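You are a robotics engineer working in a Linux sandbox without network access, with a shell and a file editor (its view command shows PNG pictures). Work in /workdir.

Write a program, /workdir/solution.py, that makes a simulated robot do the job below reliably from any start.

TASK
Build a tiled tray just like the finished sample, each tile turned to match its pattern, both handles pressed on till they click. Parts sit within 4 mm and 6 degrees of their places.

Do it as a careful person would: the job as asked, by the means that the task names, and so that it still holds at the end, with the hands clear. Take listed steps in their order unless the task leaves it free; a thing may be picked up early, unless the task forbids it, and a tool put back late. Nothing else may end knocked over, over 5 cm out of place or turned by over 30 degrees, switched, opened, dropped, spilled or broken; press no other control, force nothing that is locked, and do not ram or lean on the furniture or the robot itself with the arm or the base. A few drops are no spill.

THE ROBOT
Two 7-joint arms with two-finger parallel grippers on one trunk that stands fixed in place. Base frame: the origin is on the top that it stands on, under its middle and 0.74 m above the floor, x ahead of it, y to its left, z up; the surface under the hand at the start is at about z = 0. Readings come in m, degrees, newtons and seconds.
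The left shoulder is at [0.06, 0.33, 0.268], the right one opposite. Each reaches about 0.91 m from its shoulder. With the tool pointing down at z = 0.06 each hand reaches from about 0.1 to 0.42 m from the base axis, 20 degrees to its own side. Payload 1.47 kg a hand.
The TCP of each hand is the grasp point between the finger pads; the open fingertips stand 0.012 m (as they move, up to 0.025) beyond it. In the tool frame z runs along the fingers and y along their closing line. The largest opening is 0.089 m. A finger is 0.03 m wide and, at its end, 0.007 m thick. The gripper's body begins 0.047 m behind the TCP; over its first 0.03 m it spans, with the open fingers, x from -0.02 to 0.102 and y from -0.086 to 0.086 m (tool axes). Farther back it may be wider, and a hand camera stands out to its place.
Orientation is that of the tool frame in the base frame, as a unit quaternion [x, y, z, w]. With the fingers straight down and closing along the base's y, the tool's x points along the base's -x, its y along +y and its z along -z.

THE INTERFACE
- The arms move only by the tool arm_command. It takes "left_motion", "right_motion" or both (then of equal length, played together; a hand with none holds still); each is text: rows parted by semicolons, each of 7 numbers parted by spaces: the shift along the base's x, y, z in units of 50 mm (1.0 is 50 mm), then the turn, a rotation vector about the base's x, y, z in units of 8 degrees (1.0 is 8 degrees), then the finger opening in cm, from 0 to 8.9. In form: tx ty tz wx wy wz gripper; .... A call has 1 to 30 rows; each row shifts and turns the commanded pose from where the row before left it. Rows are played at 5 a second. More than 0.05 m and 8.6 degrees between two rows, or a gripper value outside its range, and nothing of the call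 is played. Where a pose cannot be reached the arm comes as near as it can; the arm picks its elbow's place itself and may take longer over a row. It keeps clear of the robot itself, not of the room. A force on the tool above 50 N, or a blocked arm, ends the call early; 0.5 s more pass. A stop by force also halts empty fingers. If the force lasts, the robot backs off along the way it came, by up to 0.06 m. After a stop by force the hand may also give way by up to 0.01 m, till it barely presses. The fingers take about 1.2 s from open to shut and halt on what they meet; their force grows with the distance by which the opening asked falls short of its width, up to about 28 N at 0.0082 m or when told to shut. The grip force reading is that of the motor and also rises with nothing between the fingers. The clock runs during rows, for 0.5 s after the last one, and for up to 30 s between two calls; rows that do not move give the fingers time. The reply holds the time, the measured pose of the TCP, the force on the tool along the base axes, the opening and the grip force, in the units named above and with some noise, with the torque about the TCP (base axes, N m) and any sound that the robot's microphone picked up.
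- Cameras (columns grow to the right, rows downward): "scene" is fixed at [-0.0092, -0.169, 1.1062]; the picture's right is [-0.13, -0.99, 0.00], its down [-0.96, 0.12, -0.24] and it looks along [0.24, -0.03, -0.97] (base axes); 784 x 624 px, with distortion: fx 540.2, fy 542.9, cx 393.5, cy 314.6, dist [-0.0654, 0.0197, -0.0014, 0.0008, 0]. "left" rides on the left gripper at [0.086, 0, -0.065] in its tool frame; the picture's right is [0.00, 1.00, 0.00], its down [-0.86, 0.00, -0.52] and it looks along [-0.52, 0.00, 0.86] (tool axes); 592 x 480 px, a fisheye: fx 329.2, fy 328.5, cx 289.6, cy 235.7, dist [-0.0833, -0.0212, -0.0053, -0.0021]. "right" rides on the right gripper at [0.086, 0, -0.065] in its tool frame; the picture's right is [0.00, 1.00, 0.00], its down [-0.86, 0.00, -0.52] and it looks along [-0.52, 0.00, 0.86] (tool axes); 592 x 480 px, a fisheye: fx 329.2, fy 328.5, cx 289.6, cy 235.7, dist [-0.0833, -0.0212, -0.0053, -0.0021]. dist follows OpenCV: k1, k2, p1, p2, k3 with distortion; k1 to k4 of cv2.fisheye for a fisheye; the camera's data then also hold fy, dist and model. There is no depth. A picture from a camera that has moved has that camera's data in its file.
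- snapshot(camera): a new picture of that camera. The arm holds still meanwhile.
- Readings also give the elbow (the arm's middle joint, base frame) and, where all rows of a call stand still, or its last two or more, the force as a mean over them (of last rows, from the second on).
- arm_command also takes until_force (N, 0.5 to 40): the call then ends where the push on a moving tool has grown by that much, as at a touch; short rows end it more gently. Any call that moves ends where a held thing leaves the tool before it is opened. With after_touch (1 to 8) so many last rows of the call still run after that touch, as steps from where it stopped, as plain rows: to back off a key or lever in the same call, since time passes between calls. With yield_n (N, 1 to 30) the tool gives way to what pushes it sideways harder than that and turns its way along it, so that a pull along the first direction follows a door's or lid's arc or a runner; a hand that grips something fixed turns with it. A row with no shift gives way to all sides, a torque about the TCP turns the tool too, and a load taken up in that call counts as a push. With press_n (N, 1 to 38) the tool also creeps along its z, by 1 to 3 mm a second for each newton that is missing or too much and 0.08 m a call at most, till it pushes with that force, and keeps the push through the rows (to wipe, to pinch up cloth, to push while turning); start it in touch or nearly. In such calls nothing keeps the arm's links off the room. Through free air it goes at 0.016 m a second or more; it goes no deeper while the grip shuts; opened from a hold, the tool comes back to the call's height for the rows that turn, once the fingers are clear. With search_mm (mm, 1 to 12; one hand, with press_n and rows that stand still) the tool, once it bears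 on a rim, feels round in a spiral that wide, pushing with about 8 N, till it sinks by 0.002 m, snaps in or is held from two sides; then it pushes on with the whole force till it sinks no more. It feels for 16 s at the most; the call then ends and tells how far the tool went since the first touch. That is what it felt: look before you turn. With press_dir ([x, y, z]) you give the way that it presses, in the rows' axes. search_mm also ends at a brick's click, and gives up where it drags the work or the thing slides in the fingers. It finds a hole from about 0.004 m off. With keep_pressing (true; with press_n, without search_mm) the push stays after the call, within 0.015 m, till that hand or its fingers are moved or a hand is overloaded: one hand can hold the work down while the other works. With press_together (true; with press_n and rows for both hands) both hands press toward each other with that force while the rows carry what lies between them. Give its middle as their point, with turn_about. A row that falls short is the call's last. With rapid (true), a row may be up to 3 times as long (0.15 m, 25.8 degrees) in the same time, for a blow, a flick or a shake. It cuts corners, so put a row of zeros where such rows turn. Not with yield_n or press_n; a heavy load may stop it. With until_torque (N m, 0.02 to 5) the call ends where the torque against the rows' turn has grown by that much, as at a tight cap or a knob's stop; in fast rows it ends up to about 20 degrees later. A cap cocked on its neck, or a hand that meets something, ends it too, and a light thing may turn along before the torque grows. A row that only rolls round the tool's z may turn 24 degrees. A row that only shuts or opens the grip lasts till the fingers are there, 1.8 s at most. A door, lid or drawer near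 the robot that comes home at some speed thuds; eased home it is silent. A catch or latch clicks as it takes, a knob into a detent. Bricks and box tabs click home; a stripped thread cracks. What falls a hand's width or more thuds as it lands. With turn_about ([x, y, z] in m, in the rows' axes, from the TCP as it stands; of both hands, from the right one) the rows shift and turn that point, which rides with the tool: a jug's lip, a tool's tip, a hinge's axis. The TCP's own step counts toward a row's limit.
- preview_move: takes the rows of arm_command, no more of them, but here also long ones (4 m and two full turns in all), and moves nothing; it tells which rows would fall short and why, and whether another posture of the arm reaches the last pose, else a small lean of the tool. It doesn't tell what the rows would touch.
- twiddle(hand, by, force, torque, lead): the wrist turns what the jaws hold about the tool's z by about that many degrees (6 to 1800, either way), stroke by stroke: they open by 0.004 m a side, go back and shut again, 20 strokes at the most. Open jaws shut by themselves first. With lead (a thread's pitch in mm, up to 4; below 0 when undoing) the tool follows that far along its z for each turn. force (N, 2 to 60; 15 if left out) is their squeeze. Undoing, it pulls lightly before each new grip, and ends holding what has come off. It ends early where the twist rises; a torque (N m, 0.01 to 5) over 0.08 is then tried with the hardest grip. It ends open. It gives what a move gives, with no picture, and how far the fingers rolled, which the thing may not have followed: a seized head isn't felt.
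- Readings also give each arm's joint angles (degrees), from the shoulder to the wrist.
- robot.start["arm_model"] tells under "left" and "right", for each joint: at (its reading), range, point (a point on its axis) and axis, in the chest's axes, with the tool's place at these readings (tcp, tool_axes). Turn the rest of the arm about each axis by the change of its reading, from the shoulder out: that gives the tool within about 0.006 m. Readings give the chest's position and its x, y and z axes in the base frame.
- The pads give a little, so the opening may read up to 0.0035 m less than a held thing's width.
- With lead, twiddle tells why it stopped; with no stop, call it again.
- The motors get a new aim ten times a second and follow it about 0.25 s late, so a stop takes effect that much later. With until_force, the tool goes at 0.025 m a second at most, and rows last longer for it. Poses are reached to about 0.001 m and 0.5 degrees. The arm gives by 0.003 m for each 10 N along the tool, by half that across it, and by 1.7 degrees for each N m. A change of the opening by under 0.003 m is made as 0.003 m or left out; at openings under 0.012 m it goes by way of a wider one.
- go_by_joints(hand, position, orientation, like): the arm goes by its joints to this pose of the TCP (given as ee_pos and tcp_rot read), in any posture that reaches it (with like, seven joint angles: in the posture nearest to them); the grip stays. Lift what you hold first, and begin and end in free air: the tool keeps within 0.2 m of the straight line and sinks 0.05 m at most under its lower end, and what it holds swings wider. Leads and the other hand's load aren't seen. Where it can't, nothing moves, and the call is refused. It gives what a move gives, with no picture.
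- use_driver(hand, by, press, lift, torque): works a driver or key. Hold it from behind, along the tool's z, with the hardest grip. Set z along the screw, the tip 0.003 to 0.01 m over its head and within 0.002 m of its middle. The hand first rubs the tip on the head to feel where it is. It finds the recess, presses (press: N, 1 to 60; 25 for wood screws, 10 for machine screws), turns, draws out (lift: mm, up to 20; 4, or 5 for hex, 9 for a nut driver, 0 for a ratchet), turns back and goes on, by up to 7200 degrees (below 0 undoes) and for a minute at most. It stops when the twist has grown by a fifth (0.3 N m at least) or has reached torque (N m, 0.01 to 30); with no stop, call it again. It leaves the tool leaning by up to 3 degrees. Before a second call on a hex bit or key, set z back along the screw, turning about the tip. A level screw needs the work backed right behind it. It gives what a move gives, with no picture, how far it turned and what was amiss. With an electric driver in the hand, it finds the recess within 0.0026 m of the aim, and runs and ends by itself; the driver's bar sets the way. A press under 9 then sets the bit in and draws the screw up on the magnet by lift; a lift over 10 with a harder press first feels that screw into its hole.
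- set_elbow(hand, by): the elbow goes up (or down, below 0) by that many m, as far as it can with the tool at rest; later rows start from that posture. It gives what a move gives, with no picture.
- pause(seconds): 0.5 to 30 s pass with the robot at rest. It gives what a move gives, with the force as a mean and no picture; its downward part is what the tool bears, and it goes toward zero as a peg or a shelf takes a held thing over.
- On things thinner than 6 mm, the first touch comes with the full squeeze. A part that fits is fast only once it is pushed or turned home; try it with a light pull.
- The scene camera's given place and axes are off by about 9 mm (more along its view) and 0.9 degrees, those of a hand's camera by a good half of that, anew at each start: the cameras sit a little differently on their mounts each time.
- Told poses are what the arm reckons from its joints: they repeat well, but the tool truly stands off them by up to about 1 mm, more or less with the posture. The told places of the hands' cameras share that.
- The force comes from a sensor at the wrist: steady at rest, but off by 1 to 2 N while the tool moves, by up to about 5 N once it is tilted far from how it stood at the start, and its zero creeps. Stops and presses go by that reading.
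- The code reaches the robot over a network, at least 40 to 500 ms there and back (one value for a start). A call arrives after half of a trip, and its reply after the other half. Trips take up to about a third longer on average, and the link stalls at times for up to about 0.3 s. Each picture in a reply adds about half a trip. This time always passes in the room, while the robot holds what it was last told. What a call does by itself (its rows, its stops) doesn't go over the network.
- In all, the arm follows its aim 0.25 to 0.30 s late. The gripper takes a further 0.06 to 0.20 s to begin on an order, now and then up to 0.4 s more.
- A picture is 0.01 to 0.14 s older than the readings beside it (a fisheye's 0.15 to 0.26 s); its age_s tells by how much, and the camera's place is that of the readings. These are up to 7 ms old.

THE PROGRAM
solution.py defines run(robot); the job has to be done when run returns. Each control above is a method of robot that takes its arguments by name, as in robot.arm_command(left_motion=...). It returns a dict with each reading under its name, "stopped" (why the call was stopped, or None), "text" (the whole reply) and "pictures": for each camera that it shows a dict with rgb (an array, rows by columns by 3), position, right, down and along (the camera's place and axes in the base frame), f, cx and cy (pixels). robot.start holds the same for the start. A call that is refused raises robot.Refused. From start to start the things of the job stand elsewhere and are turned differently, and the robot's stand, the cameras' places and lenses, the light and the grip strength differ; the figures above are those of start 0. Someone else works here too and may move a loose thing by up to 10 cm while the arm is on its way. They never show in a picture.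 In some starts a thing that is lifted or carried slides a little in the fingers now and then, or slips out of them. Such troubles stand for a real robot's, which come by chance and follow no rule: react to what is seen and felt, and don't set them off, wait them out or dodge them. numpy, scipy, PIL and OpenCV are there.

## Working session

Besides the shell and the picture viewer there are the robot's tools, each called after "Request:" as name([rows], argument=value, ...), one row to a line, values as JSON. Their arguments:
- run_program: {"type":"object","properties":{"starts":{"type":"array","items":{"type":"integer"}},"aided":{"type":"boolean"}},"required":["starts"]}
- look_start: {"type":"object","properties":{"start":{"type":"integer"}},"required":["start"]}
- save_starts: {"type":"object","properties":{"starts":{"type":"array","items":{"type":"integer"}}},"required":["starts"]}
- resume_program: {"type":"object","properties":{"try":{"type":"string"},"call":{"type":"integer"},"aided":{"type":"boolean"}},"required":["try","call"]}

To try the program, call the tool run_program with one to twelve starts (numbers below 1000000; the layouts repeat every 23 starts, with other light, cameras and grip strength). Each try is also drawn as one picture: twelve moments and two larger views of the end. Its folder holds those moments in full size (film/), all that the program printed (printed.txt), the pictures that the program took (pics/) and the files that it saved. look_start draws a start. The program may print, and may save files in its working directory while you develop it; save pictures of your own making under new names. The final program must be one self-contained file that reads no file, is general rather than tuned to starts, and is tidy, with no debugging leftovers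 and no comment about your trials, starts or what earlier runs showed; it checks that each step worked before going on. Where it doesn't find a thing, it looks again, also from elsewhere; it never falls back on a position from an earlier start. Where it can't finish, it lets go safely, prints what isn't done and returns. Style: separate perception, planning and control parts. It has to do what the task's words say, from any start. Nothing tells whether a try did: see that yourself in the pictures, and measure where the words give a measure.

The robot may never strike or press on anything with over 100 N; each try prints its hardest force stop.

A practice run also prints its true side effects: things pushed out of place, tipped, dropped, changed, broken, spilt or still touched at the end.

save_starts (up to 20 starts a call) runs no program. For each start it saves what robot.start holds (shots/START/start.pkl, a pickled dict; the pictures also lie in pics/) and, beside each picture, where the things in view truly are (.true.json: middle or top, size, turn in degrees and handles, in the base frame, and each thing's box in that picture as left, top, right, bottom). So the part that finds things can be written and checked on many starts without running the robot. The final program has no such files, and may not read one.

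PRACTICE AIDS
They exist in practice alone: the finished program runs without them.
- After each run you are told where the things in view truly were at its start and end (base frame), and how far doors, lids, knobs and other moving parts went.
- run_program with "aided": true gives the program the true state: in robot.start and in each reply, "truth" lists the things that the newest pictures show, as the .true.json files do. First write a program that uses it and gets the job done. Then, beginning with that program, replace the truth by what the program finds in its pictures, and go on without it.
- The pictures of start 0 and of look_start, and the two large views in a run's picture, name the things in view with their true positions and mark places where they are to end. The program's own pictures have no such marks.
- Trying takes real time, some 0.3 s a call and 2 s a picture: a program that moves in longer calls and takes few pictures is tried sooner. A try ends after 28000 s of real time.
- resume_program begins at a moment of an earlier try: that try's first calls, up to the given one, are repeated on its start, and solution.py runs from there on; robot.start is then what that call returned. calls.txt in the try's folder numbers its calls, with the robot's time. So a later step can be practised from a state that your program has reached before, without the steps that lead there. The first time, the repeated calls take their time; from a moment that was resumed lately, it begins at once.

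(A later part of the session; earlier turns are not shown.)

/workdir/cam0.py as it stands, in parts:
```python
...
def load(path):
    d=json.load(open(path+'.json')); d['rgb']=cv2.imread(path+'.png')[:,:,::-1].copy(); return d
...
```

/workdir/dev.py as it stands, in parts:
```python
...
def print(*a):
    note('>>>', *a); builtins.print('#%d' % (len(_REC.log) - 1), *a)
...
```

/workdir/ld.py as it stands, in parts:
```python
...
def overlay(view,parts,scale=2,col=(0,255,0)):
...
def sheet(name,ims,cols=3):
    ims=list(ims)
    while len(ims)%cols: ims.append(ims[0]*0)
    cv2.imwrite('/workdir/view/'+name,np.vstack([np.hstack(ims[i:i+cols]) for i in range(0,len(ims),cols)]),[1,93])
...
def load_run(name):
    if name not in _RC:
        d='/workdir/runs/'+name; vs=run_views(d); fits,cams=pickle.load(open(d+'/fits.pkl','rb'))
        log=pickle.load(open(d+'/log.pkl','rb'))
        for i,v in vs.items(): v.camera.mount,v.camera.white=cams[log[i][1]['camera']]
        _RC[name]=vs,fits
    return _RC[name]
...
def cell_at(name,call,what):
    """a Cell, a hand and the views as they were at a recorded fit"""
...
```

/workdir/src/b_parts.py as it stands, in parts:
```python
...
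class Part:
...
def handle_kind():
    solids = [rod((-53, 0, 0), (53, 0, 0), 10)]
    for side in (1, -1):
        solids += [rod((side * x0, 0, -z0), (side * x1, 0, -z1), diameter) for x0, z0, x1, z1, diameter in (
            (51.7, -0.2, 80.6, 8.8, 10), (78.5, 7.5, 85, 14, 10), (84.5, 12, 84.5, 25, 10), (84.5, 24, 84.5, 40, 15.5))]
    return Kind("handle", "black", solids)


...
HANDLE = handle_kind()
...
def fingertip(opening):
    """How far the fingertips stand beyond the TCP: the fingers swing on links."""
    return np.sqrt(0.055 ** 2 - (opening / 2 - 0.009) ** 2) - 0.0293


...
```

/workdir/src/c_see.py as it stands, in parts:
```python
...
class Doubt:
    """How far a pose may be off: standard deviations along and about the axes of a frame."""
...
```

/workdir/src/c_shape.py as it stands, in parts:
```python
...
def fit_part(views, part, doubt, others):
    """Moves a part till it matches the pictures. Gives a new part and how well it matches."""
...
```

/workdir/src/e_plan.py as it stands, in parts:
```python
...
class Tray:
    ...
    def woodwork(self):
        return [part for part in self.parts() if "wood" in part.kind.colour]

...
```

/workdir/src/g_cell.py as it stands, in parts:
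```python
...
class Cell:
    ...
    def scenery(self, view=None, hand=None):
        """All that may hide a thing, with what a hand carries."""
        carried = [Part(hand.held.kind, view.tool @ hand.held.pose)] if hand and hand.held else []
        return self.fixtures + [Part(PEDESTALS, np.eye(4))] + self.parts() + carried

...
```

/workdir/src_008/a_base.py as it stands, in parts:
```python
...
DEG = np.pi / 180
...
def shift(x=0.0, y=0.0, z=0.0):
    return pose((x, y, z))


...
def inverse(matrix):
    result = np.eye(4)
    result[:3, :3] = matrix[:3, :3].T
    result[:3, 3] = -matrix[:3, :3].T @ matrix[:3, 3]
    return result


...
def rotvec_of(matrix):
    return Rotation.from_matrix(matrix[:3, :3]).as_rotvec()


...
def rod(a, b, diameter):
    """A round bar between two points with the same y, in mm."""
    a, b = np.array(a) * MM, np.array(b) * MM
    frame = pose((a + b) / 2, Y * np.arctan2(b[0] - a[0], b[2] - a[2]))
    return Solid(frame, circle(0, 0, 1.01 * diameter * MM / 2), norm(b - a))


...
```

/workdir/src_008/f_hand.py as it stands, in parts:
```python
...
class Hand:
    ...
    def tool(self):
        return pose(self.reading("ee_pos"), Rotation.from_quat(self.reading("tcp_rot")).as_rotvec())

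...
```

View /workdir/start0/pics/000_scene.png

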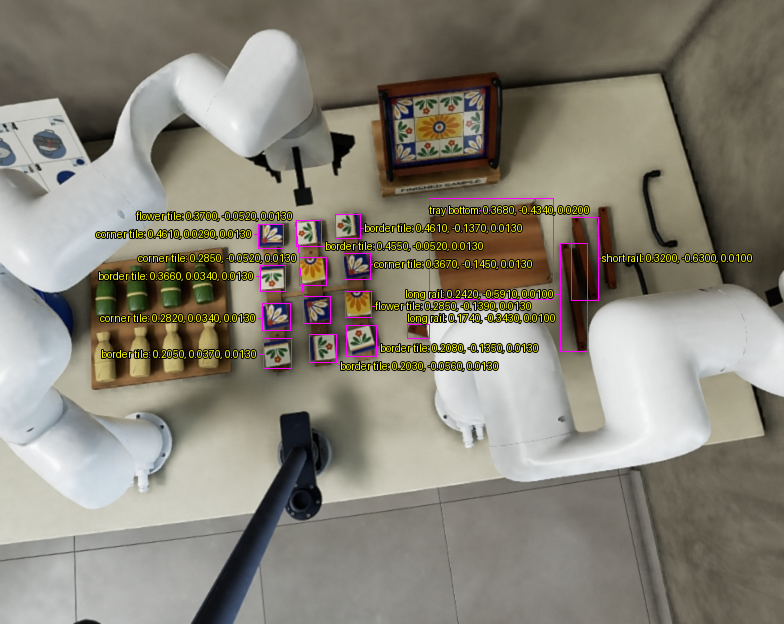

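```bash
cd /workdir && grep -n 'FILL\|>>>' runs/009_start20/trace.txt | cut -c1-150; awk '/FILL handle/{f=1} f' runs/009_start20/trace.txt | head -70 | cut -c1-200
```

```text
61:FILL long rail [ 0.  84.5] cpu 34
99:FILL long rail [  0.  -84.5] cpu 36
123:FILL short rail [109.5   0. ] cpu 37
157:FILL handle [109.5   0. ] cpu 39
194:>>> Trying again: cannot see how the handle sits in the hand
253:FILL handle [109.5   0. ] cpu 51
298:>>> Trying again: the handle has turned in the fingers
357:FILL handle [109.5   0. ] cpu 64
394:>>> Trying again: the handle has turned in the fingers
453:FILL handle [109.5   0. ] cpu 80
502:>>> Trying again: the handle has turned in the fingers
561:FILL handle [109.5   0. ] cpu 96
646:>>> Trying again: the handle has turned in the fingers
705:FILL handle [109.5   0. ] cpu 110
795:>>> Trying again: the handle has turned in the fingers
798:>>> cpu 113 pics 123
FILL handle [109.5   0. ] cpu 39
PICK handle [ 412.53 -822.93   40.56] y10.18 t0.0 cost 1.3 roll 0 along 0 open 22
   #91 t170 go_ r p[ 415.5 -514.2  130.4] q[-21  -5  -6 140   0  45 -30] F[-0.1, 0.2, 0.1] w22.0/0 offlike 1  
   #92 t172 go_ r p[ 412.1 -823.5  111.8] q[-51  33  -4  91   3  56 -66] F[-0.4, 0.0, -0.2] w22.0/0 offlike 1  
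   #93 snap 25
       fit_loose <pick m0.45 handle [ 411.2  -822.97   46.83] y10.39 t4.3 moved [-1.33 -0.04  6.27]
   #94 t175 go_ r p[ 412.4 -802.7  165.5] q[-50  26  -4  93   2  61  35] F[-0.7, 0.4, 0.1] w22.0/0 offlike 2  
   #95 snap 26
       fit_loose <pick m1.00 handle [ 413.69 -822.65   40.48] y10.23 t0.0 moved [ 1.15  0.29 -0.09]
   #96 t178 go_ r p[ 411.7 -823.   112.1] q[-52  33  -3  91   2  56 -66] F[-0.4, 0.2, 0.2] w22.0/0 offlike 0  
   #97 t179 arm r p[ 413.1 -823.1   79.2] q[-52  36  -3  92   2  52 -66] F[-0.1, 0.2, 0.3] w22.0/0   
   #98 t181 arm r p[ 413.3 -822.8   56.8] q[-52  38  -3  93   2  50 -66] F[-0.4, 0.4, 0.5] w22.0/0 {'until_force': 4}  
       feel <come_down [ 0.04 -0.08 -0.23] [ 0.11  0.01 -0.24]
   #99 t182 arm r p[ 413.6 -823.    57.9] q[-52  38  -3  93   2  50 -66] F[-0.2, 0.2, 0.3] w10.9/28   
   #100 t184 arm r p[ 413.4 -822.3  112.2] q[-52  33  -3  91   2  56 -66] F[0.1, 0.4, -1.0] w10.9/28   
MOUNT 
   #101 t186 go_ r p[ 410.3 -618.5  303.1] q[-40  -5   1 110   0  75 -48] F[-0.2, 0.4, -0.9] w10.9/28 offlike 1  
   #102 t188 go_ r p[ 370.7 -290.4  138.3] q[ -1 -24   9 156   5  48   6] F[-0.2, 0.0, -1.0] w10.9/28 offlike 0  
   #103 snap 27
       fit_part <measure_held m0.98 moved [-2.56 -0.38 -1.52] [-0.75  4.77 -0.07]
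       fit_part <measure_held m0.96 moved [-1.15 -0.04  1.73] [0.28 1.86 0.02]
       fit_outlines <fit_tray m0.95 moved [-0.33 -0.04 -0.59] -0.13
   #104 t190 arm r p[ 375.4 -326.7  100.3] q[ -4 -13   5 152   2  46   1] F[0.8, 0.9, -0.3] w10.9/28   
   #105 t192 arm r p[ 374.9 -326.3   93.1] q[ -4 -12   5 153   2  45   1] F[-0.7, 0.2, 0.8] w10.9/28 {'until_force': 2.5} stopped in row 10 (right hand): TOUCH 
       feel <slip_on_pins [ 0.18 -0.06  3.15] [-0.06 -0.24  0.19]
   #106 t194 arm r p[ 370.5 -290.7  139.1] q[ -1 -24   8 156   5  48   6] F[-0.1, 0.2, -0.5] w10.9/28   
   #107 snap 28
       fit_part <measure_held m0.99 moved [-1.02 -0.17  2.72] [0.65 3.85 0.07]
       fit_part <measure_held m0.99 moved [-0.74 -0.34  0.55] [0.75 0.89 0.2 ]
       fit_outlines <fit_tray m0.95 moved [-1.89 -0.27 -0.96] 0.65
   #108 t196 arm r p[ 375.4 -327.3  102. ] q[ -4  -9   5 148   1  52   2] F[0.9, 0.9, -0.6] w11.2/28   
   #109 t198 arm r p[ 375.  -326.9   96.7] q[ -4  -8   5 148   0  51   2] F[-0.6, 0.5, 0.1] w11.2/28 {'until_force': 2.5} stopped in row 8 (right hand): TOUCH 
       feel <slip_on_pins [-0.22 -0.31  4.69] [-0.02  0.08 -0.07]
   #110 t200 arm r p[ 371.2 -290.6  138.7] q[ -1 -24   8 156   5  48   6] F[-0.3, 0.3, -1.1] w11.2/27   
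   #111 snap 29
       fit_part <measure_held m0.65 moved [ 0.64 -0.07 -0.85] [0.31 1.43 0.  ]
       fit_part <measure_held m0.59 moved [-0.13 -0.04  0.23] [0.05 0.29 0.02]
>>> Trying again: cannot see how the handle sits in the hand
RECOVER 
SET_DOWN 
   #112 snap 30
       fit_part <measure_held m0.94 moved [ 0.88 -0.19 -1.71] [0.41 0.68 0.09]
       fit_part <measure_held m0.76 moved [ 0.78 -0.07 -0.83] [0.42 0.98 0.02]
   #113 t203 go_ r p[ 165.1 -620.2  112.1] q[-73 -11   4 148   0  56   0] F[0.0, 0.3, -0.9] w10.9/27 offlike 2  
   #114 t205 arm r p[ 165.4 -619.8   72.4] q[-73  -5   4 150  -1  48   1] F[-0.2, 0.5, -0.9] w10.9/28   
   #115 t206 arm r p[ 165.4 -620.    72. ] q[-73  -5   4 150  -1  48   1] F[-0.5, 0.6, 0.1] w10.9/28 {'until_force': 3} stopped in row 2 (right hand): TOUCH 
       feel <set_down [ 0.5  -0.15 14.36] [-0.1   0.05  0.05]
   #116 t207 arm r p[ 165.5 -620.1   72. ] q[-73  -5   4 150  -1  48   1] F[-0.3, 0.4, -0.1] w18.5/0   
   #117 t208 arm r p[ 168.3 -625.5   87.4] q[-73  -6   4 148  -1  51   1] F[0.1, 0.2, -0.4] w18.5/0   
   #118 t209 arm r p[ 168.3 -625.5  121.5] q[-72 -11   3 146  -1  57   1] F[-0.2, 0.1, -0.5] w18.5/0   
   #119 t210 go_ r p[ 151.4 -604.1  197.5] q[-73 -35   1 153   1  62 -42] F[-0.2, 0.5, -0.6] w18.5/0 offlike 1  
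   #120 snap 31
   #121 t213 go_ r p[ 156.3 -624.   197.9] q[ -69  -30   -3  150   -2   60 -130] F[-0.3, 0.5, 0.4] w18.5/0 offlike 3  
   #122 snap 32
       fit_loose <set_down m0.81 handle [ 160.25 -613.67   40.05] y-67.97 t0.0 moved [-2.83 -1.57  0.05]
   #123 t216 arm r p[ 156.3 -624.   197.8] q[ -68  -30   -3  150   -2   60 -130] F[-0.3, 0.3, 0.4] w88.6/0   
   #124 t218 go_ r p[ 302.  -136.4  254. ] q[  31  -22    1  133    8   82 -150] F[-0.9, 0.2, 0.0] w88.6/0 offlike 0  
   #125 snap 33
   #126 t220 go_ r p[ 374.8 -136.9  256.8] q[  29  -20    2  132    1   68 -149] F[-0.2, 0.3, -0.1] w88.6/0 offlike 3  
   #127 snap 34
   #128 t222 go_ r p[ 221.1 -463.6  254.1] q[ -16  -45  -22  146   -8   90 -149] F[-0.4, 0.3, 0.0] w88.6/0 offlike 2  
   #129 snap 35
   #130 t223 go_ r p[ 408.5 -404.5  256.5] q[ -12  -22    0  134    0   69 -132] F[0.0, 0.2, -0.3] w88.6/0 offlike 1  
   #131 snap 36
   #132 t226 go_ r p[ 413.9 -636.1  254.5] q[-33 -12  -9 129   1  48 -12] F[-0.1, 0.4, 0.2] w88.6/0 offlike 3  
   #133 snap 37
   #134 t229 go_ r p[ 399.2 -820.   254.1] q[-54  13  -1 102  -1  51   6] F[-0.2, 0.4, 0.1] w88.6/0 offlike 1  
   #135 snap 38
   #136 t231 go_ r p[ 184.  -858.8  256.9] q[-67  13 -11  96   2  71 -19] F[-0.3, 0.2, 0.0] w88.6/0 offlike 4  
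   #137 snap 39
```

```bash
cd /workdir && grep -h -o 'w[0-9.]*/2[0-9]' runs/009_start20/trace.txt runs/008_start20/trace.txt | sort | uniq -c | sort -k1nr | head -12; grep -h -B3 -A3 'is not in the' runs/00[89]*/trace.txt | cut -c1-260; cat t31.py | head -30
```

```text
     77 w10.9/28
     29 w11.2/28
     29 w50.0/25
     26 w16.1/25
     22 w16.1/24
     11 w16.1/23
      9 w10.9/27
      4 w11.2/27
      4 w16.1/26
      2 w50.0/26
      1 w10.9/29
      1 w50.0/24
   #274 t426 arm r p[200.8 -65.6  88.2] q[ 65 -18  -3 162  -1  37  66] F[-0.4, 0.2, -0.6] w50.0/25   
MOUNT 
   #275 t429 go_ r p[ 405.8 -419.6   88.2] q[-15  -7   0 150   0  37 -19] F[0.3, -1.4, -0.3] w39.9/0 offlike 5 stopped (right hand): the held thing left the tool; the commanded pose is now the measured one 
>>> Trying again: a border tile is not in the right hand
   #276 t430 go_ l p[162.5 612.2 300.6] q[-66 -35  -3 136  -2  79 -88] F[0.4, -0.3, -0.1] w88.9/0 offlike 4  
   #277 t432 go_ r p[ 162.4 -612.   300. ] q[-68 -35  -2 136  -1  79   1] F[-0.3, 0.2, 0.3] w39.9/0 offlike 2  
>>> cpu 68 pics 82
--
       feel <come_down [ 0.21 -0.01 -0.43] [-0.1   0.22 -0.18]
   #39 t97 arm r p[ 267.7 -592.    31.3] q[-45   0  -6 157  -1  24 -48] F[-0.4, -0.4, 0.7] w15.9/22   
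   #40 t99 arm r p[ 267.8 -592.4   86.7] q[-45 -11  -6 155  -2  36 -47] F[-0.3, -0.5, -0.2] w6.8/0  stopped in row 4 (right hand): the held thing left the tool; the commanded pose is now the measured one 
>>> Trying again: a long rail is not in the right hand
RECOVER 
   #41 t100 arm r p[ 267.9 -592.4   86.6] q[-45 -11  -6 155  -2  36 -47] F[-0.1, -0.2, -0.1] w10.8/0   
   #42 t101 arm r p[ 268.2 -592.5   99.9] q[-45 -13  -6 154  -3  39 -46] F[-0.2, -0.2, -0.4] w10.8/0   
exec(open('/workdir/ld.py').read())
for run in sys.argv[1:]:
    vs,fits=load_run(run); out=[]
    for n,call,f in fits:
        if n=='measure_held':
            c,h,views=cell_at(run,call,n); v=views[0]; o=''
            frame=v.tool@shift(z=fingertip(h.held_width)-.005)
            for d in (Doubt((2, 0.5, 1), (.3, 1, 0.3), frame), Doubt((6, 0.5, 4), (.6, 6, 0.5), frame)):
                p,m=fit_part([v],Part(h.held.kind,v.tool@h.held.pose),d,c.scenery()); q=inverse(v.tool)@p.pose
                o+=' | m%.2f %s %s'%(m,(q[:3,3]*1e3).round(1),(rotvec_of(q@inverse(h.held.pose))/DEG).round(1))
            print(run[9:],call,h.held.kind.name[:6],'z%.0f'%(v.tool[2,3]*1e3),o)
```

```bash
cd /workdir && cat > t40.py <<'EOF'
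exec(open('/workdir/ld.py').read())
def hk(d,s,top=24):
    solids = [rod((-53, 0, 0), (53, 0, 0), d)]
    for side in (1, -1):
        solids += [rod((side * x0, 0, -z0), (side * x1, 0, -z1), diameter) for x0, z0, x1, z1, diameter in (
            (51.7, -0.2, 80.6, 8.8, d), (78.5, 7.5, 85, 14, d), (84.5, 12, 84.5, 25, d), (84.5, top, 84.5, 40, s))]
    return solids
run='009_start20'; vs,fits=load_run(run)
calls=[]; last=-99
for n,call,f in fits:
    if n=='measure_held' and f['held'][0][0]=='handle':
        if call-last>25: calls.append(call)
        last=call
print(calls)
for d,s in ((10,15.5),(10.5,16),(11,16),(11,16.5),(11.5,16)):
    HANDLE.plain=HANDLE.solids=hk(d,s); print(d,s)
    for call in calls:
        c,h,views=cell_at(run,call,'measure_held'); v=views[0]; o=''
        frame=v.tool@shift(z=fingertip(h.held_width)-.005)
        for db in (Doubt((2, 0.5, .2), (1, .15, 0.3), frame), Doubt((6, 0.5, 5), (8, 6, 0.5), frame)):
            p,m=fit_part([v],Part(h.held.kind,v.tool@h.held.pose),db,c.scenery()); q=inverse(v.tool)@p.pose
            o+=' | m%.2f %s %s'%(m,((q-h.held.pose)[:3,3]*1e3).round(1),(rotvec_of(q@inverse(h.held.pose))/DEG).round(1))
        print('  ',call,o)
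EOF
python t40.py
```

```text
[103, 151, 203, 248, 304, 374]
10 15.5
   103  | m0.91 [-0.8 -0.  -0.1] [-0.3  0.1  0. ] | m0.89 [-1.5 -0.4 -3.4] [-0.7  1.4  0. ]
   151  | m0.93 [ 0.7 -0.1 -0.1] [-0.  0.  0.] | m0.99 [ 1.3 -0.3 -3.3] [-0.4 -1.5 -0. ]
   203  | m0.91 [-0.4  0.  -0.1] [-0.7  0.1  0.1] | m0.90 [-1.3 -0.4 -4.6] [-1.4  1.5 -0. ]
   248  | m0.90 [-1.5 -0.5  0.1] [-0.3 -0.1  0. ] | m0.99 [ 0.4 -0.5 -0.5] [-0.7 -3.6  0.1]
   304  | m1.00 [-0.3  0.1 -0.1] [-0.4  0.1 -0.1] | m0.97 [-0.9 -0.3 -4.2] [-0.   0.9 -0. ]
   374  | m0.91 [-1.5 -0.5  0.1] [ 0.1 -0.1 -0.1] | m0.99 [-0.1 -0.4  0.3] [-0.  -2.6 -0. ]
10.5 16
   103  | m0.97 [-1.  -0.1 -0. ] [-0.2  0.   0.1] | m0.93 [-1.4 -0.2 -0. ] [-0.3  0.8  0.1]
   151  | m0.94 [ 0.5 -0.1  0.1] [-0.1 -0.1 -0. ] | m1.00 [ 1.7 -0.   0.2] [ 0.  -2.2  0.1]
   203  | m0.91 [-0.7 -0.  -0.1] [-0.9  0.1  0.1] | m0.90 [-1.1 -0.1 -1.5] [-1.1  0.6  0.1]
   248  | m0.97 [-1.7 -0.3  0.1] [ 0.2 -0.1 -0.2] | m0.96 [ 0.5 -0.2  3.3] [-0.3 -3.9  0.2]
   304  | m0.99 [-0.5  0.  -0.1] [0.2 0.  0. ] | m0.99 [-0.5 -0.1 -1. ] [ 0.3 -0.   0.1]
   374  | m0.97 [-1.7 -0.3  0.1] [ 0.5 -0.1 -0.2] | m0.99 [-0.  -0.1  4.1] [ 0.3 -3.1  0.1]
11 16
   103  | m0.99 [-1.  -0.   0.1] [-0.1 -0.   0.1] | m0.76 [-2.   0.2  4.6] [-0.1  2.   0.1]
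   151  | m1.00 [ 0.5 -0.   0.1] [ 0.1 -0.1 -0. ] | m0.99 [1.2 0.3 4.9] [ 0.3 -1.   0. ]
   203  | m0.99 [-0.7  0.   0.1] [-0.8 -0.   0.1] | m0.77 [-1.8  0.2  3.5] [-0.8  2.3  0.1]
   248  | m0.99 [-1.7 -0.   0.1] [ 0.8 -0.  -0. ] | m0.97 [-0.2  0.2  8.2] [ 0.  -2.4  0.1]
   304  | m0.99 [-0.5  0.1  0.1] [ 0.3 -0.   0. ] | m0.96 [-1.1  0.3  3.7] [0.4 1.3 0. ]
   374  | m0.99 [-1.7 -0.   0.1] [ 0.9 -0.  -0.1] | m0.84 [-0.1  0.2  8.4] [ 0.7 -2.5  0.1]
11 16.5
   103  | m0.99 [-1.3  0.   0.1] [-0.2 -0.1  0.1] | m0.93 [-1.3  0.1  3.6] [-0.1  0.3  0.2]
   151  | m0.95 [ 0.2 -0.1  0.1] [-0.  -0.1 -0. ] | m0.97 [2.2 0.3 3.7] [ 0.2 -3.2  0.2]
   203  | m0.91 [-0.9 -0.   0.1] [-0.8 -0.1  0.2] | m0.93 [-1.   0.1  2.2] [-0.9  0.2  0.1]
   248  | m1.00 [-2.  -0.   0.1] [-0.  -0.   0.1] | m1.00 [1.  0.1 6.8] [-0.2 -5.   0.3]
   304  | m1.00 [-0.8  0.1  0.1] [ 0.1 -0.1  0. ] | m0.97 [-0.4  0.2  2.6] [ 0.5 -0.5  0.1]
   374  | m0.99 [-2.  -0.1  0. ] [ 0.2 -0.   0. ] | m0.98 [0.5 0.1 7.6] [ 0.4 -4.2  0.1]
11.5 16
   103  | m1.00 [-1.1  0.4  0. ] [ 0.5 -0.   0.1] | m0.97 [-2.   0.5  8.7] [-0.3  2.1  0.1]
   151  | m1.00 [0.5 0.4 0.1] [ 0.8 -0.   0. ] | m0.98 [1.9 0.6 8.1] [ 0.5 -1.6  0.1]
   203  | m1.00 [-0.7  0.3  0. ] [-0.1 -0.   0.1] | m0.84 [-1.7  0.5  7.4] [-1.   2.4  0.1]
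   248  | m0.99 [-1.7  0.2  0. ] [ 0.4 -0.   0.1] | m0.99 [ 1.9  0.3 10.3] [ 0.4 -5.2  0.4]
   304  | m0.99 [-0.5  0.3  0.1] [ 0.7 -0.   0. ] | m0.96 [-0.5  0.6  6.8] [0.4 0.6 0. ]
   374  | m0.98 [-1.7  0.2  0. ] [ 0.8 -0.   0. ] | m0.98 [ 0.8  0.4 11.7] [ 1.3 -3.8  0.2]
```

```bash
cd /workdir && sed -i 's/solids = \[rod((-53, 0, 0), (53, 0, 0), 10)\]/solids = [rod((-53, 0, 0), (53, 0, 0), 10.5)]/; s/(51.7, -0.2, 80.6, 8.8, 10), (78.5, 7.5, 85, 14, 10), (84.5, 12, 84.5, 25, 10), (84.5, 24, 84.5, 40, 15.5))\]/(51.7, -0.2, 80.6, 8.8, 10.5), (78.5, 7.5, 85, 14, 10.5), (84.5, 12, 84.5, 25, 10.5), (84.5, 24, 84.5, 40, 16))]/' src/b_parts.py && cat > t41.py <<'EOF'
exec(open('/workdir/ld.py').read())
run='009_start20'; ims=[]
for call in (103,248):
    c,h,views=cell_at(run,call,'measure_held'); v=views[0]
    frame=v.tool@shift(z=fingertip(h.held_width)-.005)
    p,m=fit_part([v],Part(h.held.kind,v.tool@h.held.pose),Doubt((2, 0.5, .2), (1, .15, 0.3), frame),c.scenery())
    ims.append(overlay(v,[p]+c.tray.woodwork(),2)[200:,150:950])
sheet('a.jpg',ims,2)
EOF
python t41.py
```

```text
(no output)
```

View /workdir/view/a.jpg

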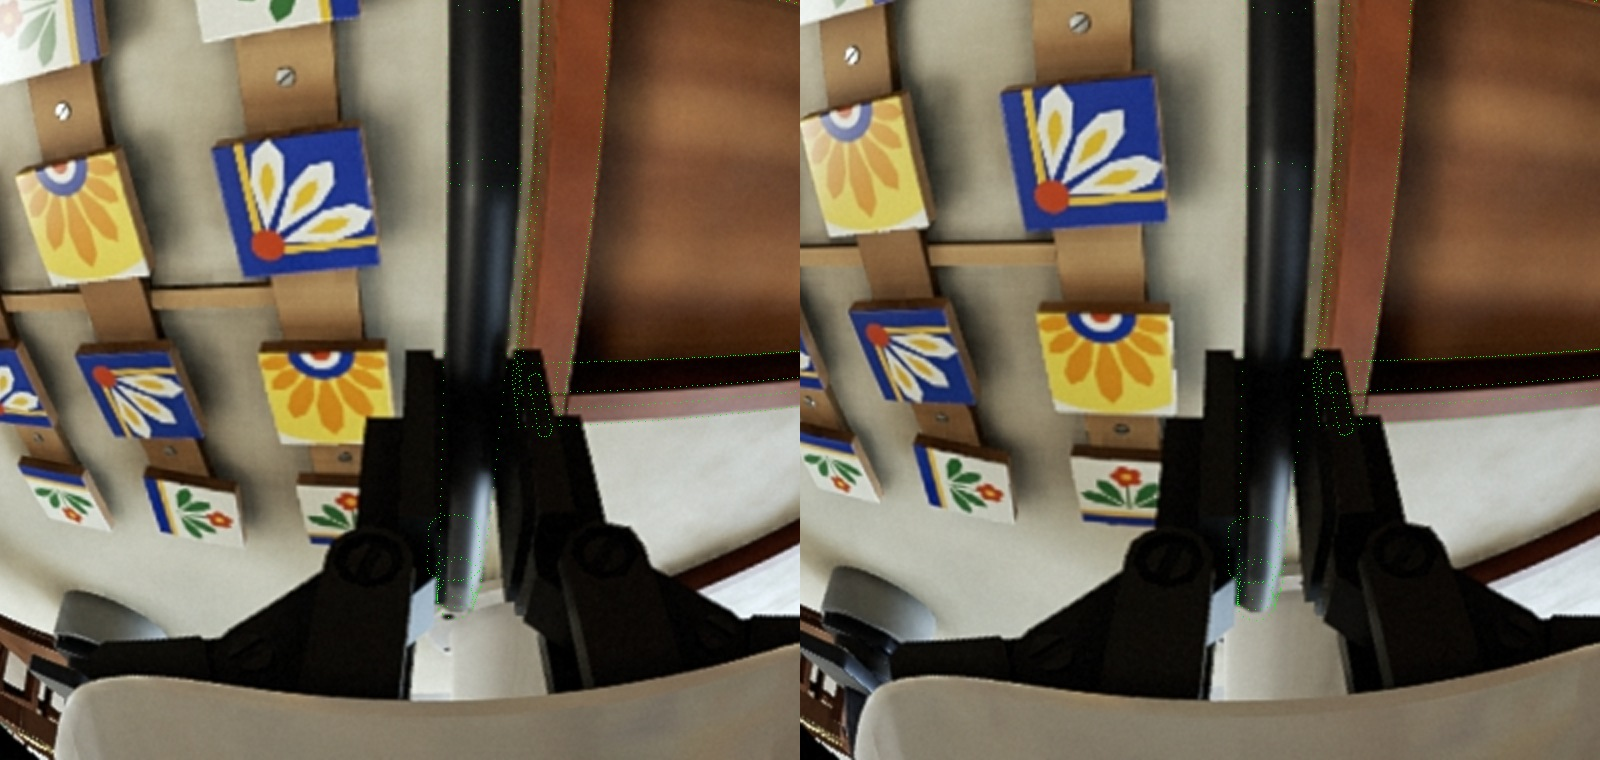

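```bash
cd /workdir && sed -i 's/\[200:,150:950\]/[:330,350:850]/' t41.py && python t41.py
```

```text
(no output)
```

View /workdir/view/a.jpg

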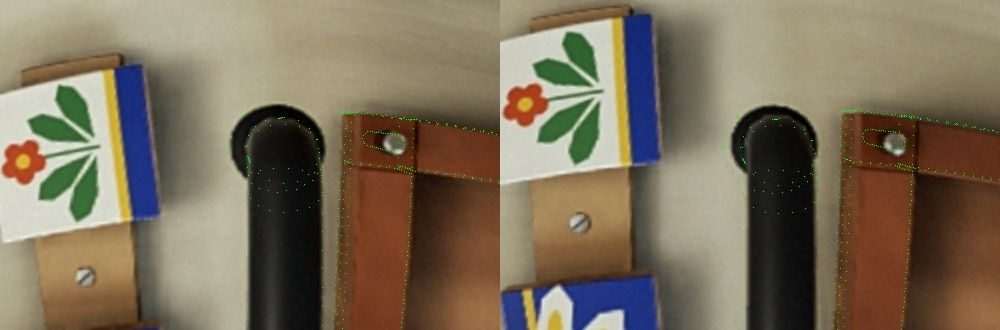

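```bash
cd /workdir && cat > t42.py <<'EOF'
exec(open('/workdir/ld.py').read())
for run in sys.argv[1:]:
    log=pickle.load(open(f'runs/{run}/log.pkl','rb')); tr=open(f'runs/{run}/trace.txt').read().split('\n'); kind=''; n=0
    for i,l in enumerate(tr):
        if l.startswith('FILL'): kind=l[5:11]
        if 'feel <slip_on_pins' in l:
            c=int(tr[i-1].split()[0][1:]); r,p=log[c][2],log[c-1][2]; Rm=Rotation.from_quat(r['right_tcp_rot']).as_matrix()
            d=lambda k:(np.array(r[k])-p[k])@Rm
            n+=1
            if n<=16: print(run[9:],c,kind,log[c][1].get('until_force'),'left %.1f'%float(l.split('[')[1].split(']')[0].split()[2]),'STOP' if r['stopped'] else '    ','dF',d('right_contact_force').round(1),'dT',d('right_torque').round(2))
EOF
python t42.py 009_start20 009_start9
```

```text
20 43 long r 2.5 left -0.8      dF [-0.2 -0.1  0.2] dT [0.01 0.04 0.01]
20 44 long r 4 left 0.6      dF [-0.5  0.7 -3.4] dT [-0.07  0.25  0.05]
20 67 long r 2.5 left -0.2      dF [-0.2  0.4 -0.1] dT [ 0.03  0.04 -0.03]
20 68 long r 4 left 0.4      dF [-0.2 -0.1 -1.3] dT [-0.03  0.09  0.04]
20 83 short  2.5 left 5.4 STOP dF [ 0.  -0.  -0.1] dT [0.05 0.01 0.03]
20 87 short  2.5 left -0.5      dF [ 0.3  0.1 -0.3] dT [ 0.03 -0.05  0.01]
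20 88 short  4 left 1.4 STOP dF [ 0.1  0.1 -1. ] dT [ 0.02 -0.08  0.  ]
20 105 handle 2.5 left 3.1 STOP dF [-1.6  0.8 -0.9] dT [0.04 0.06 0.04]
20 109 handle 2.5 left 4.7 STOP dF [-1.6  0.5 -0.4] dT [-0.05 -0.12  0.05]
20 153 handle 2.5 left 3.7 STOP dF [-1.3  0.3 -1.5] dT [-0.06  0.02  0.04]
20 157 handle 2.5 left 3.8 STOP dF [-2.  -0.4 -0.9] dT [-0.01 -0.02 -0.03]
20 161 handle 2.5 left 3.8 STOP dF [-1.7 -0.1 -1.3] dT [-0.02  0.03  0.01]
20 205 handle 2.5 left 3.4 STOP dF [-1.8  0.3 -0.6] dT [-0.03  0.    0.03]
20 209 handle 2.5 left 1.8 STOP dF [-1.4  1.   0.8] dT [ 0.   -0.26 -0.05]
20 250 handle 2.5 left 3.3 STOP dF [-1.2  0.3 -1.5] dT [-0.06  0.09  0.03]
20 254 handle 2.5 left 3.6 STOP dF [-0.8  1.3 -0.3] dT [-0.11 -0.08  0.01]
9 40 long r 2.5 left 9.4 STOP dF [-0.3 -0.1 -1.3] dT [ 0.01 -0.21  0.02]
9 44 long r 2.5 left 2.4 STOP dF [ 0.1 -0.   0. ] dT [ 0.   -0.02 -0.  ]
9 48 long r 2.5 left -0.5      dF [-0.   0.2 -0.1] dT [-0.   -0.    0.01]
9 49 long r 4 left 2.2 STOP dF [ 0.5  0.3 -1.9] dT [ 0.06 -0.25 -0.04]
9 63 long r 2.5 left 9.7 STOP dF [0.1 0.2 0. ] dT [ 0.05 -0.02 -0.01]
9 67 long r 2.5 left 9.8 STOP dF [0.1 0.1 0.3] dT [ 0.   -0.02  0.01]
9 71 long r 2.5 left 9.0 STOP dF [-0.1  0.   0.1] dT [ 0.01 -0.01 -0.  ]
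9 75 long r 2.5 left 8.3 STOP dF [ 0.2 -0.2 -0.1] dT [-0.02 -0.07  0.03]
9 79 long r 2.5 left 8.9 STOP dF [ 0.4 -0.2 -1.2] dT [ 0.01 -0.16  0.02]
9 83 long r 2.5 left 9.4 STOP dF [-0.5 -0.1  0.7] dT [-0.01  0.03  0.  ]
9 87 long r 2.5 left 8.4 STOP dF [ 0.   0.1 -0.4] dT [ 0.04 -0.09  0.02]
9 91 long r 2.5 left 10.4 STOP dF [-0.2  0.1  0.3] dT [0.01 0.03 0.01]
9 95 long r 2.5 left 8.6 STOP dF [ 0.2 -0.2 -1.3] dT [ 0.02 -0.14  0.03]
9 99 long r 2.5 left 8.7 STOP dF [-0.7  0.2 -1.2] dT [ 0.05 -0.16  0.03]
9 103 long r 2.5 left 8.4 STOP dF [ 0.1 -0.1 -0.5] dT [-0.   -0.07 -0.  ]
9 107 long r 2.5 left 10.5 STOP dF [ 0.1 -0.   0.1] dT [-0.01 -0.02 -0.  ]
```

```bash
cd /workdir && cat > t43.py <<'EOF'
exec(open('/workdir/ld.py').read())
for run in sys.argv[1:]:
    vs,fits=load_run(run); tr=open(f'runs/{run}/trace.txt').read()
    firsts=[int(m.group(1)) for m in re.finditer(r'MOUNT \n(?:.*go_.*\n)+\s+#(\d+) snap',tr)]
    for call in firsts:
        c,h,views=cell_at(run,call,'measure_held'); v=views[0]; o=''
        if h.held.kind is HANDLE: continue
        frame=v.tool@shift(z=fingertip(h.held_width)-.005)
        for db in (Doubt((2, 0.5, .2), (.3, .15, 0.3), frame), Doubt((6, 0.5, 5), (.6, 6, 0.5), frame)):
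            p,m=fit_part([v],Part(h.held.kind,v.tool@h.held.pose),db,c.scenery()); q=inverse(v.tool)@p.pose
            o+=' | m%.2f %s %s'%(m,((q-h.held.pose)[:3,3]*1e3).round(1),(rotvec_of(q@inverse(h.held.pose))/DEG).round(1))
        print(run[4:],call,h.held.kind.name[:5],o)
EOF
python t43.py 009_start{20,9,0,7,14,22}; sed -n '/FILL long/,$p' runs/009_start9/trace.txt | head -34 | cut -c1-190
```

```text
start20 41 long   | m1.00 [-0.3 -0.1  0. ] [-0.  -0.   0.2] | m1.00 [-0.3 -0.2  0. ] [ 0.  -0.1  0.2]
start20 65 long   | m0.98 [-1.2 -0.1 -0. ] [0.1 0.  0.2] | m0.93 [-1.2 -0.2  0.4] [0.  0.3 0.2]
start20 81 short  | m1.00 [-0.8 -0.2  0.2] [ 0.  -0.1  0.1] | m1.00 [-0.7 -0.2  2.4] [0.  0.  0.3]
start9 38 long   | m1.00 [-0.5  0.1  0. ] [ 0.1 -0.1 -0.1] | m1.00 [-0.3 -0.1 -1.2] [ 0.5 -1.4  0.1]
start9 61 long   | m1.00 [-0.4  0.1  0. ] [ 0.1 -0.1 -0.2] | m1.00 [-0.1 -0.2 -1.3] [ 0.6 -1.6  0.1]
start9 152 long   | m1.00 [-0.1  0.1  0. ] [ 0.1 -0.  -0.1] | m1.00 [ 0.1 -0.1 -1.4] [ 0.4 -1.3  0.1]
start9 211 long   | m1.00 [-0.6  0.1  0. ] [ 0.1 -0.1 -0.2] | m1.00 [-0.3 -0.1 -1.4] [ 0.6 -1.6  0. ]
start9 278 long   | m1.00 [0.1 0.1 0. ] [ 0.1 -0.1 -0.1] | m1.00 [ 0.3 -0.2 -1.7] [ 0.5 -1.5  0.1]
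start9 325 long   | m1.00 [-0.5  0.1  0. ] [ 0.1 -0.  -0. ] | m1.00 [-0.5  0.  -0. ] [ 0.3 -1.   0. ]
start9 387 long   | m1.00 [0.2 0.1 0. ] [ 0.1 -0.1 -0.1] | m1.00 [ 0.4 -0.2 -1.4] [ 0.4 -1.5  0.1]
start0 68 long   | m1.00 [ 0.5 -0.   0. ] [-0.  0.  0.] | m0.96 [ 0.5 -0.   0.6] [0.1 0.3 0. ]
start7 38 long   | m0.73 [-0.   0.1  0. ] [ 0.1 -0.  -0.3] | m0.66 [-0.   0.2  1.3] [ 0.2  0.7 -0.3]
start7 62 long   | m0.73 [-0.4  0.5  0.1] [ 0.1 -0.1 -0.6] | m0.85 [-0.3  0.5 -3.3] [ 0.2 -3.1 -0.6]
start7 141 short  | m0.57 [-0.7  0.3  0.2] [ 0.  -0.  -0.8] | m1.00 [-0.8  0.3  3.7] [ 0.  -0.7 -0.5]
start7 213 short  | m1.00 [-0.4  0.3  0.3] [ 0.  -0.1 -0.6] | m1.00 [-0.4  0.3  1.1] [ 0.  -0.1 -0.6]
start22 52 long   | m0.99 [-0.4  0.1  0.1] [-0.  -0.1 -0.2] | m0.99 [-0.3  0.1  1.3] [ 0.3 -0.2 -0.2]
start22 71 long   | m1.00 [-1.2  0.1  0. ] [ 0.  -0.  -0.1] | m1.00 [-1.   0.4 -1.8] [ 0.1 -2.  -0.3]
start22 117 short  | m1.00 [-0.7  0.2  0.3] [-0.  -0.2 -0.3] | m1.00 [-0.5  0.1  2.2] [ 0.   0.4 -0.2]
start22 156 short  | m1.00 [-1.1  0.4  0.1] [ 0.  -0.  -0.4] | m1.00 [-1.6  0.2  2.5] [ 0.   0.5 -0.2]
start22 272 short  | m1.00 [-0.1  0.1  0.3] [-0.  -0.2 -0.3] | m1.00 [0.1 0.  2.1] [ 0.   0.5 -0.3]
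FILL long rail [ 0.  84.5] cpu 27
PICK long rail [ 326.44 -211.41    9.14] y177.23 t0.0 cost 1.0 roll 0 along -26 open 28
   #30 t71 arm r p[ 221.2 -194.2  254.2] q[ 18 -44  20 146   7  90 151] F[-0.4, -0.5, 0.2] w27.6/0   
   #31 t74 go_ r p[ 352.1 -212.9   85.8] q[ 23 -15  -1 159  -1  36  25] F[0.0, 0.1, 0.3] w27.6/0 offlike 3  
   #32 snap 15
       fit_loose <pick m1.00 long rail [ 326.75 -211.96    9.63] y177.08 t0.0 moved [ 0.31 -0.55  0.48]
   #33 t75 arm r p[ 352.6 -212.9   53.5] q[ 23  -8  -1 160   0  28  25] F[0.1, -0.1, 0.2] w27.6/0   
   #34 t77 arm r p[ 352.3 -213.    30.9] q[ 23  -3  -1 160   0  23  25] F[-0.1, -0.2, 0.0] w27.6/0 {'until_force': 4}  
       feel <come_down [ 0.09  0.25 -0.43] [-0.22  0.15  0.05]
   #35 t78 arm r p[ 352.4 -212.9   31. ] q[ 23  -3  -1 160   0  23  25] F[-0.1, -0.1, 0.1] w16.1/27   
   #36 t80 arm r p[ 352.5 -212.8   85.8] q[ 22 -15  -1 159   0  36  25] F[-0.1, -0.1, -0.5] w16.1/27   
MOUNT 
   #37 t82 go_ r p[212.9  34.   93.4] q[ 28  -1  40 143   2  38  -6] F[0.1, 0.0, 0.0] w16.1/27 offlike 5  
   #38 snap 16
       fit_part <measure_held m1.00 moved [-0.31 -0.11 -1.21] [ 0.47 -1.41  0.07]
       fit_part <measure_held m1.00 moved [ 0.03 -0.17 -0.65] [ 0.39 -0.36  0.08]
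       fit_outlines <fit_tray m1.00 moved [ 0.91  1.3  -1.  ] 0.19
   #39 t83 arm r p[247.5  22.5  74.7] q[ 25   2  37 144  -3  32  -8] F[0.0, 0.0, -0.1] w16.1/27   
   #40 t84 arm r p[247.6  22.6  73.3] q[ 25   2  37 144  -4  32  -7] F[-0.2, -0.3, 1.2] w16.1/27 {'until_force': 2.5} stopped in row 3 (right hand): TOUCH 
       feel <slip_on_pins [0.24 0.04 9.44] [-0.34  0.03  0.16]
   #41 t86 arm r p[213.3  33.   93.3] q[ 28  -1  40 143   1  38  -6] F[0.1, 0.0, -0.4] w16.1/28   
   #42 snap 17
       fit_part <measure_held m1.00 moved [ 0.04 -0.06 -0.19] [ 0.37 -0.26  0.01]
       fit_part <measure_held m1.00 moved [ 0.03 -0.01 -0.11] [ 0.12 -0.19 -0.01]
       fit_outlines <fit_tray m1.00 moved [-0.67 -0.55 -1.14] -0.03
   #43 t87 arm r p[247.1  21.8  74.6] q[ 25   2  37 145  -3  32  -8] F[-0.1, -0.1, -0.2] w16.1/27   
   #44 t90 arm r p[247.1  21.6  66.1] q[ 25   3  37 145  -5  30  -6] F[-0.1, 0.0, -0.2] w16.1/27 {'until_force': 2.5} stopped in row 11 (right hand): TOUCH 
       feel <slip_on_pins [ 0.42 -0.36  2.39] [ 0.02 -0.13  0.05]
   #45 t92 arm r p[213.6  32.8  92.8] q[ 28  -1  40 143   2  38  -6] F[0.1, -0.1, -0.4] w16.1/28   
   #46 snap 18
       fit_part <measure_held m1.00 moved [ 0.   -0.07  0.04] [ 0.26 -0.01  0.07]
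       fit_part <measure_held m1.00 moved [-0.   -0.05 -0.02] [ 0.07 -0.02  0.06]
       fit_outlines <fit_tray m1.00 moved [-0.17 -0.27 -1.21] -0.02
   #47 t93 arm r p[246.6  21.4  73.8] q[ 25   2  37 145  -2  32  -8] F[-0.1, 0.2, -0.5] w16.1/28   
```

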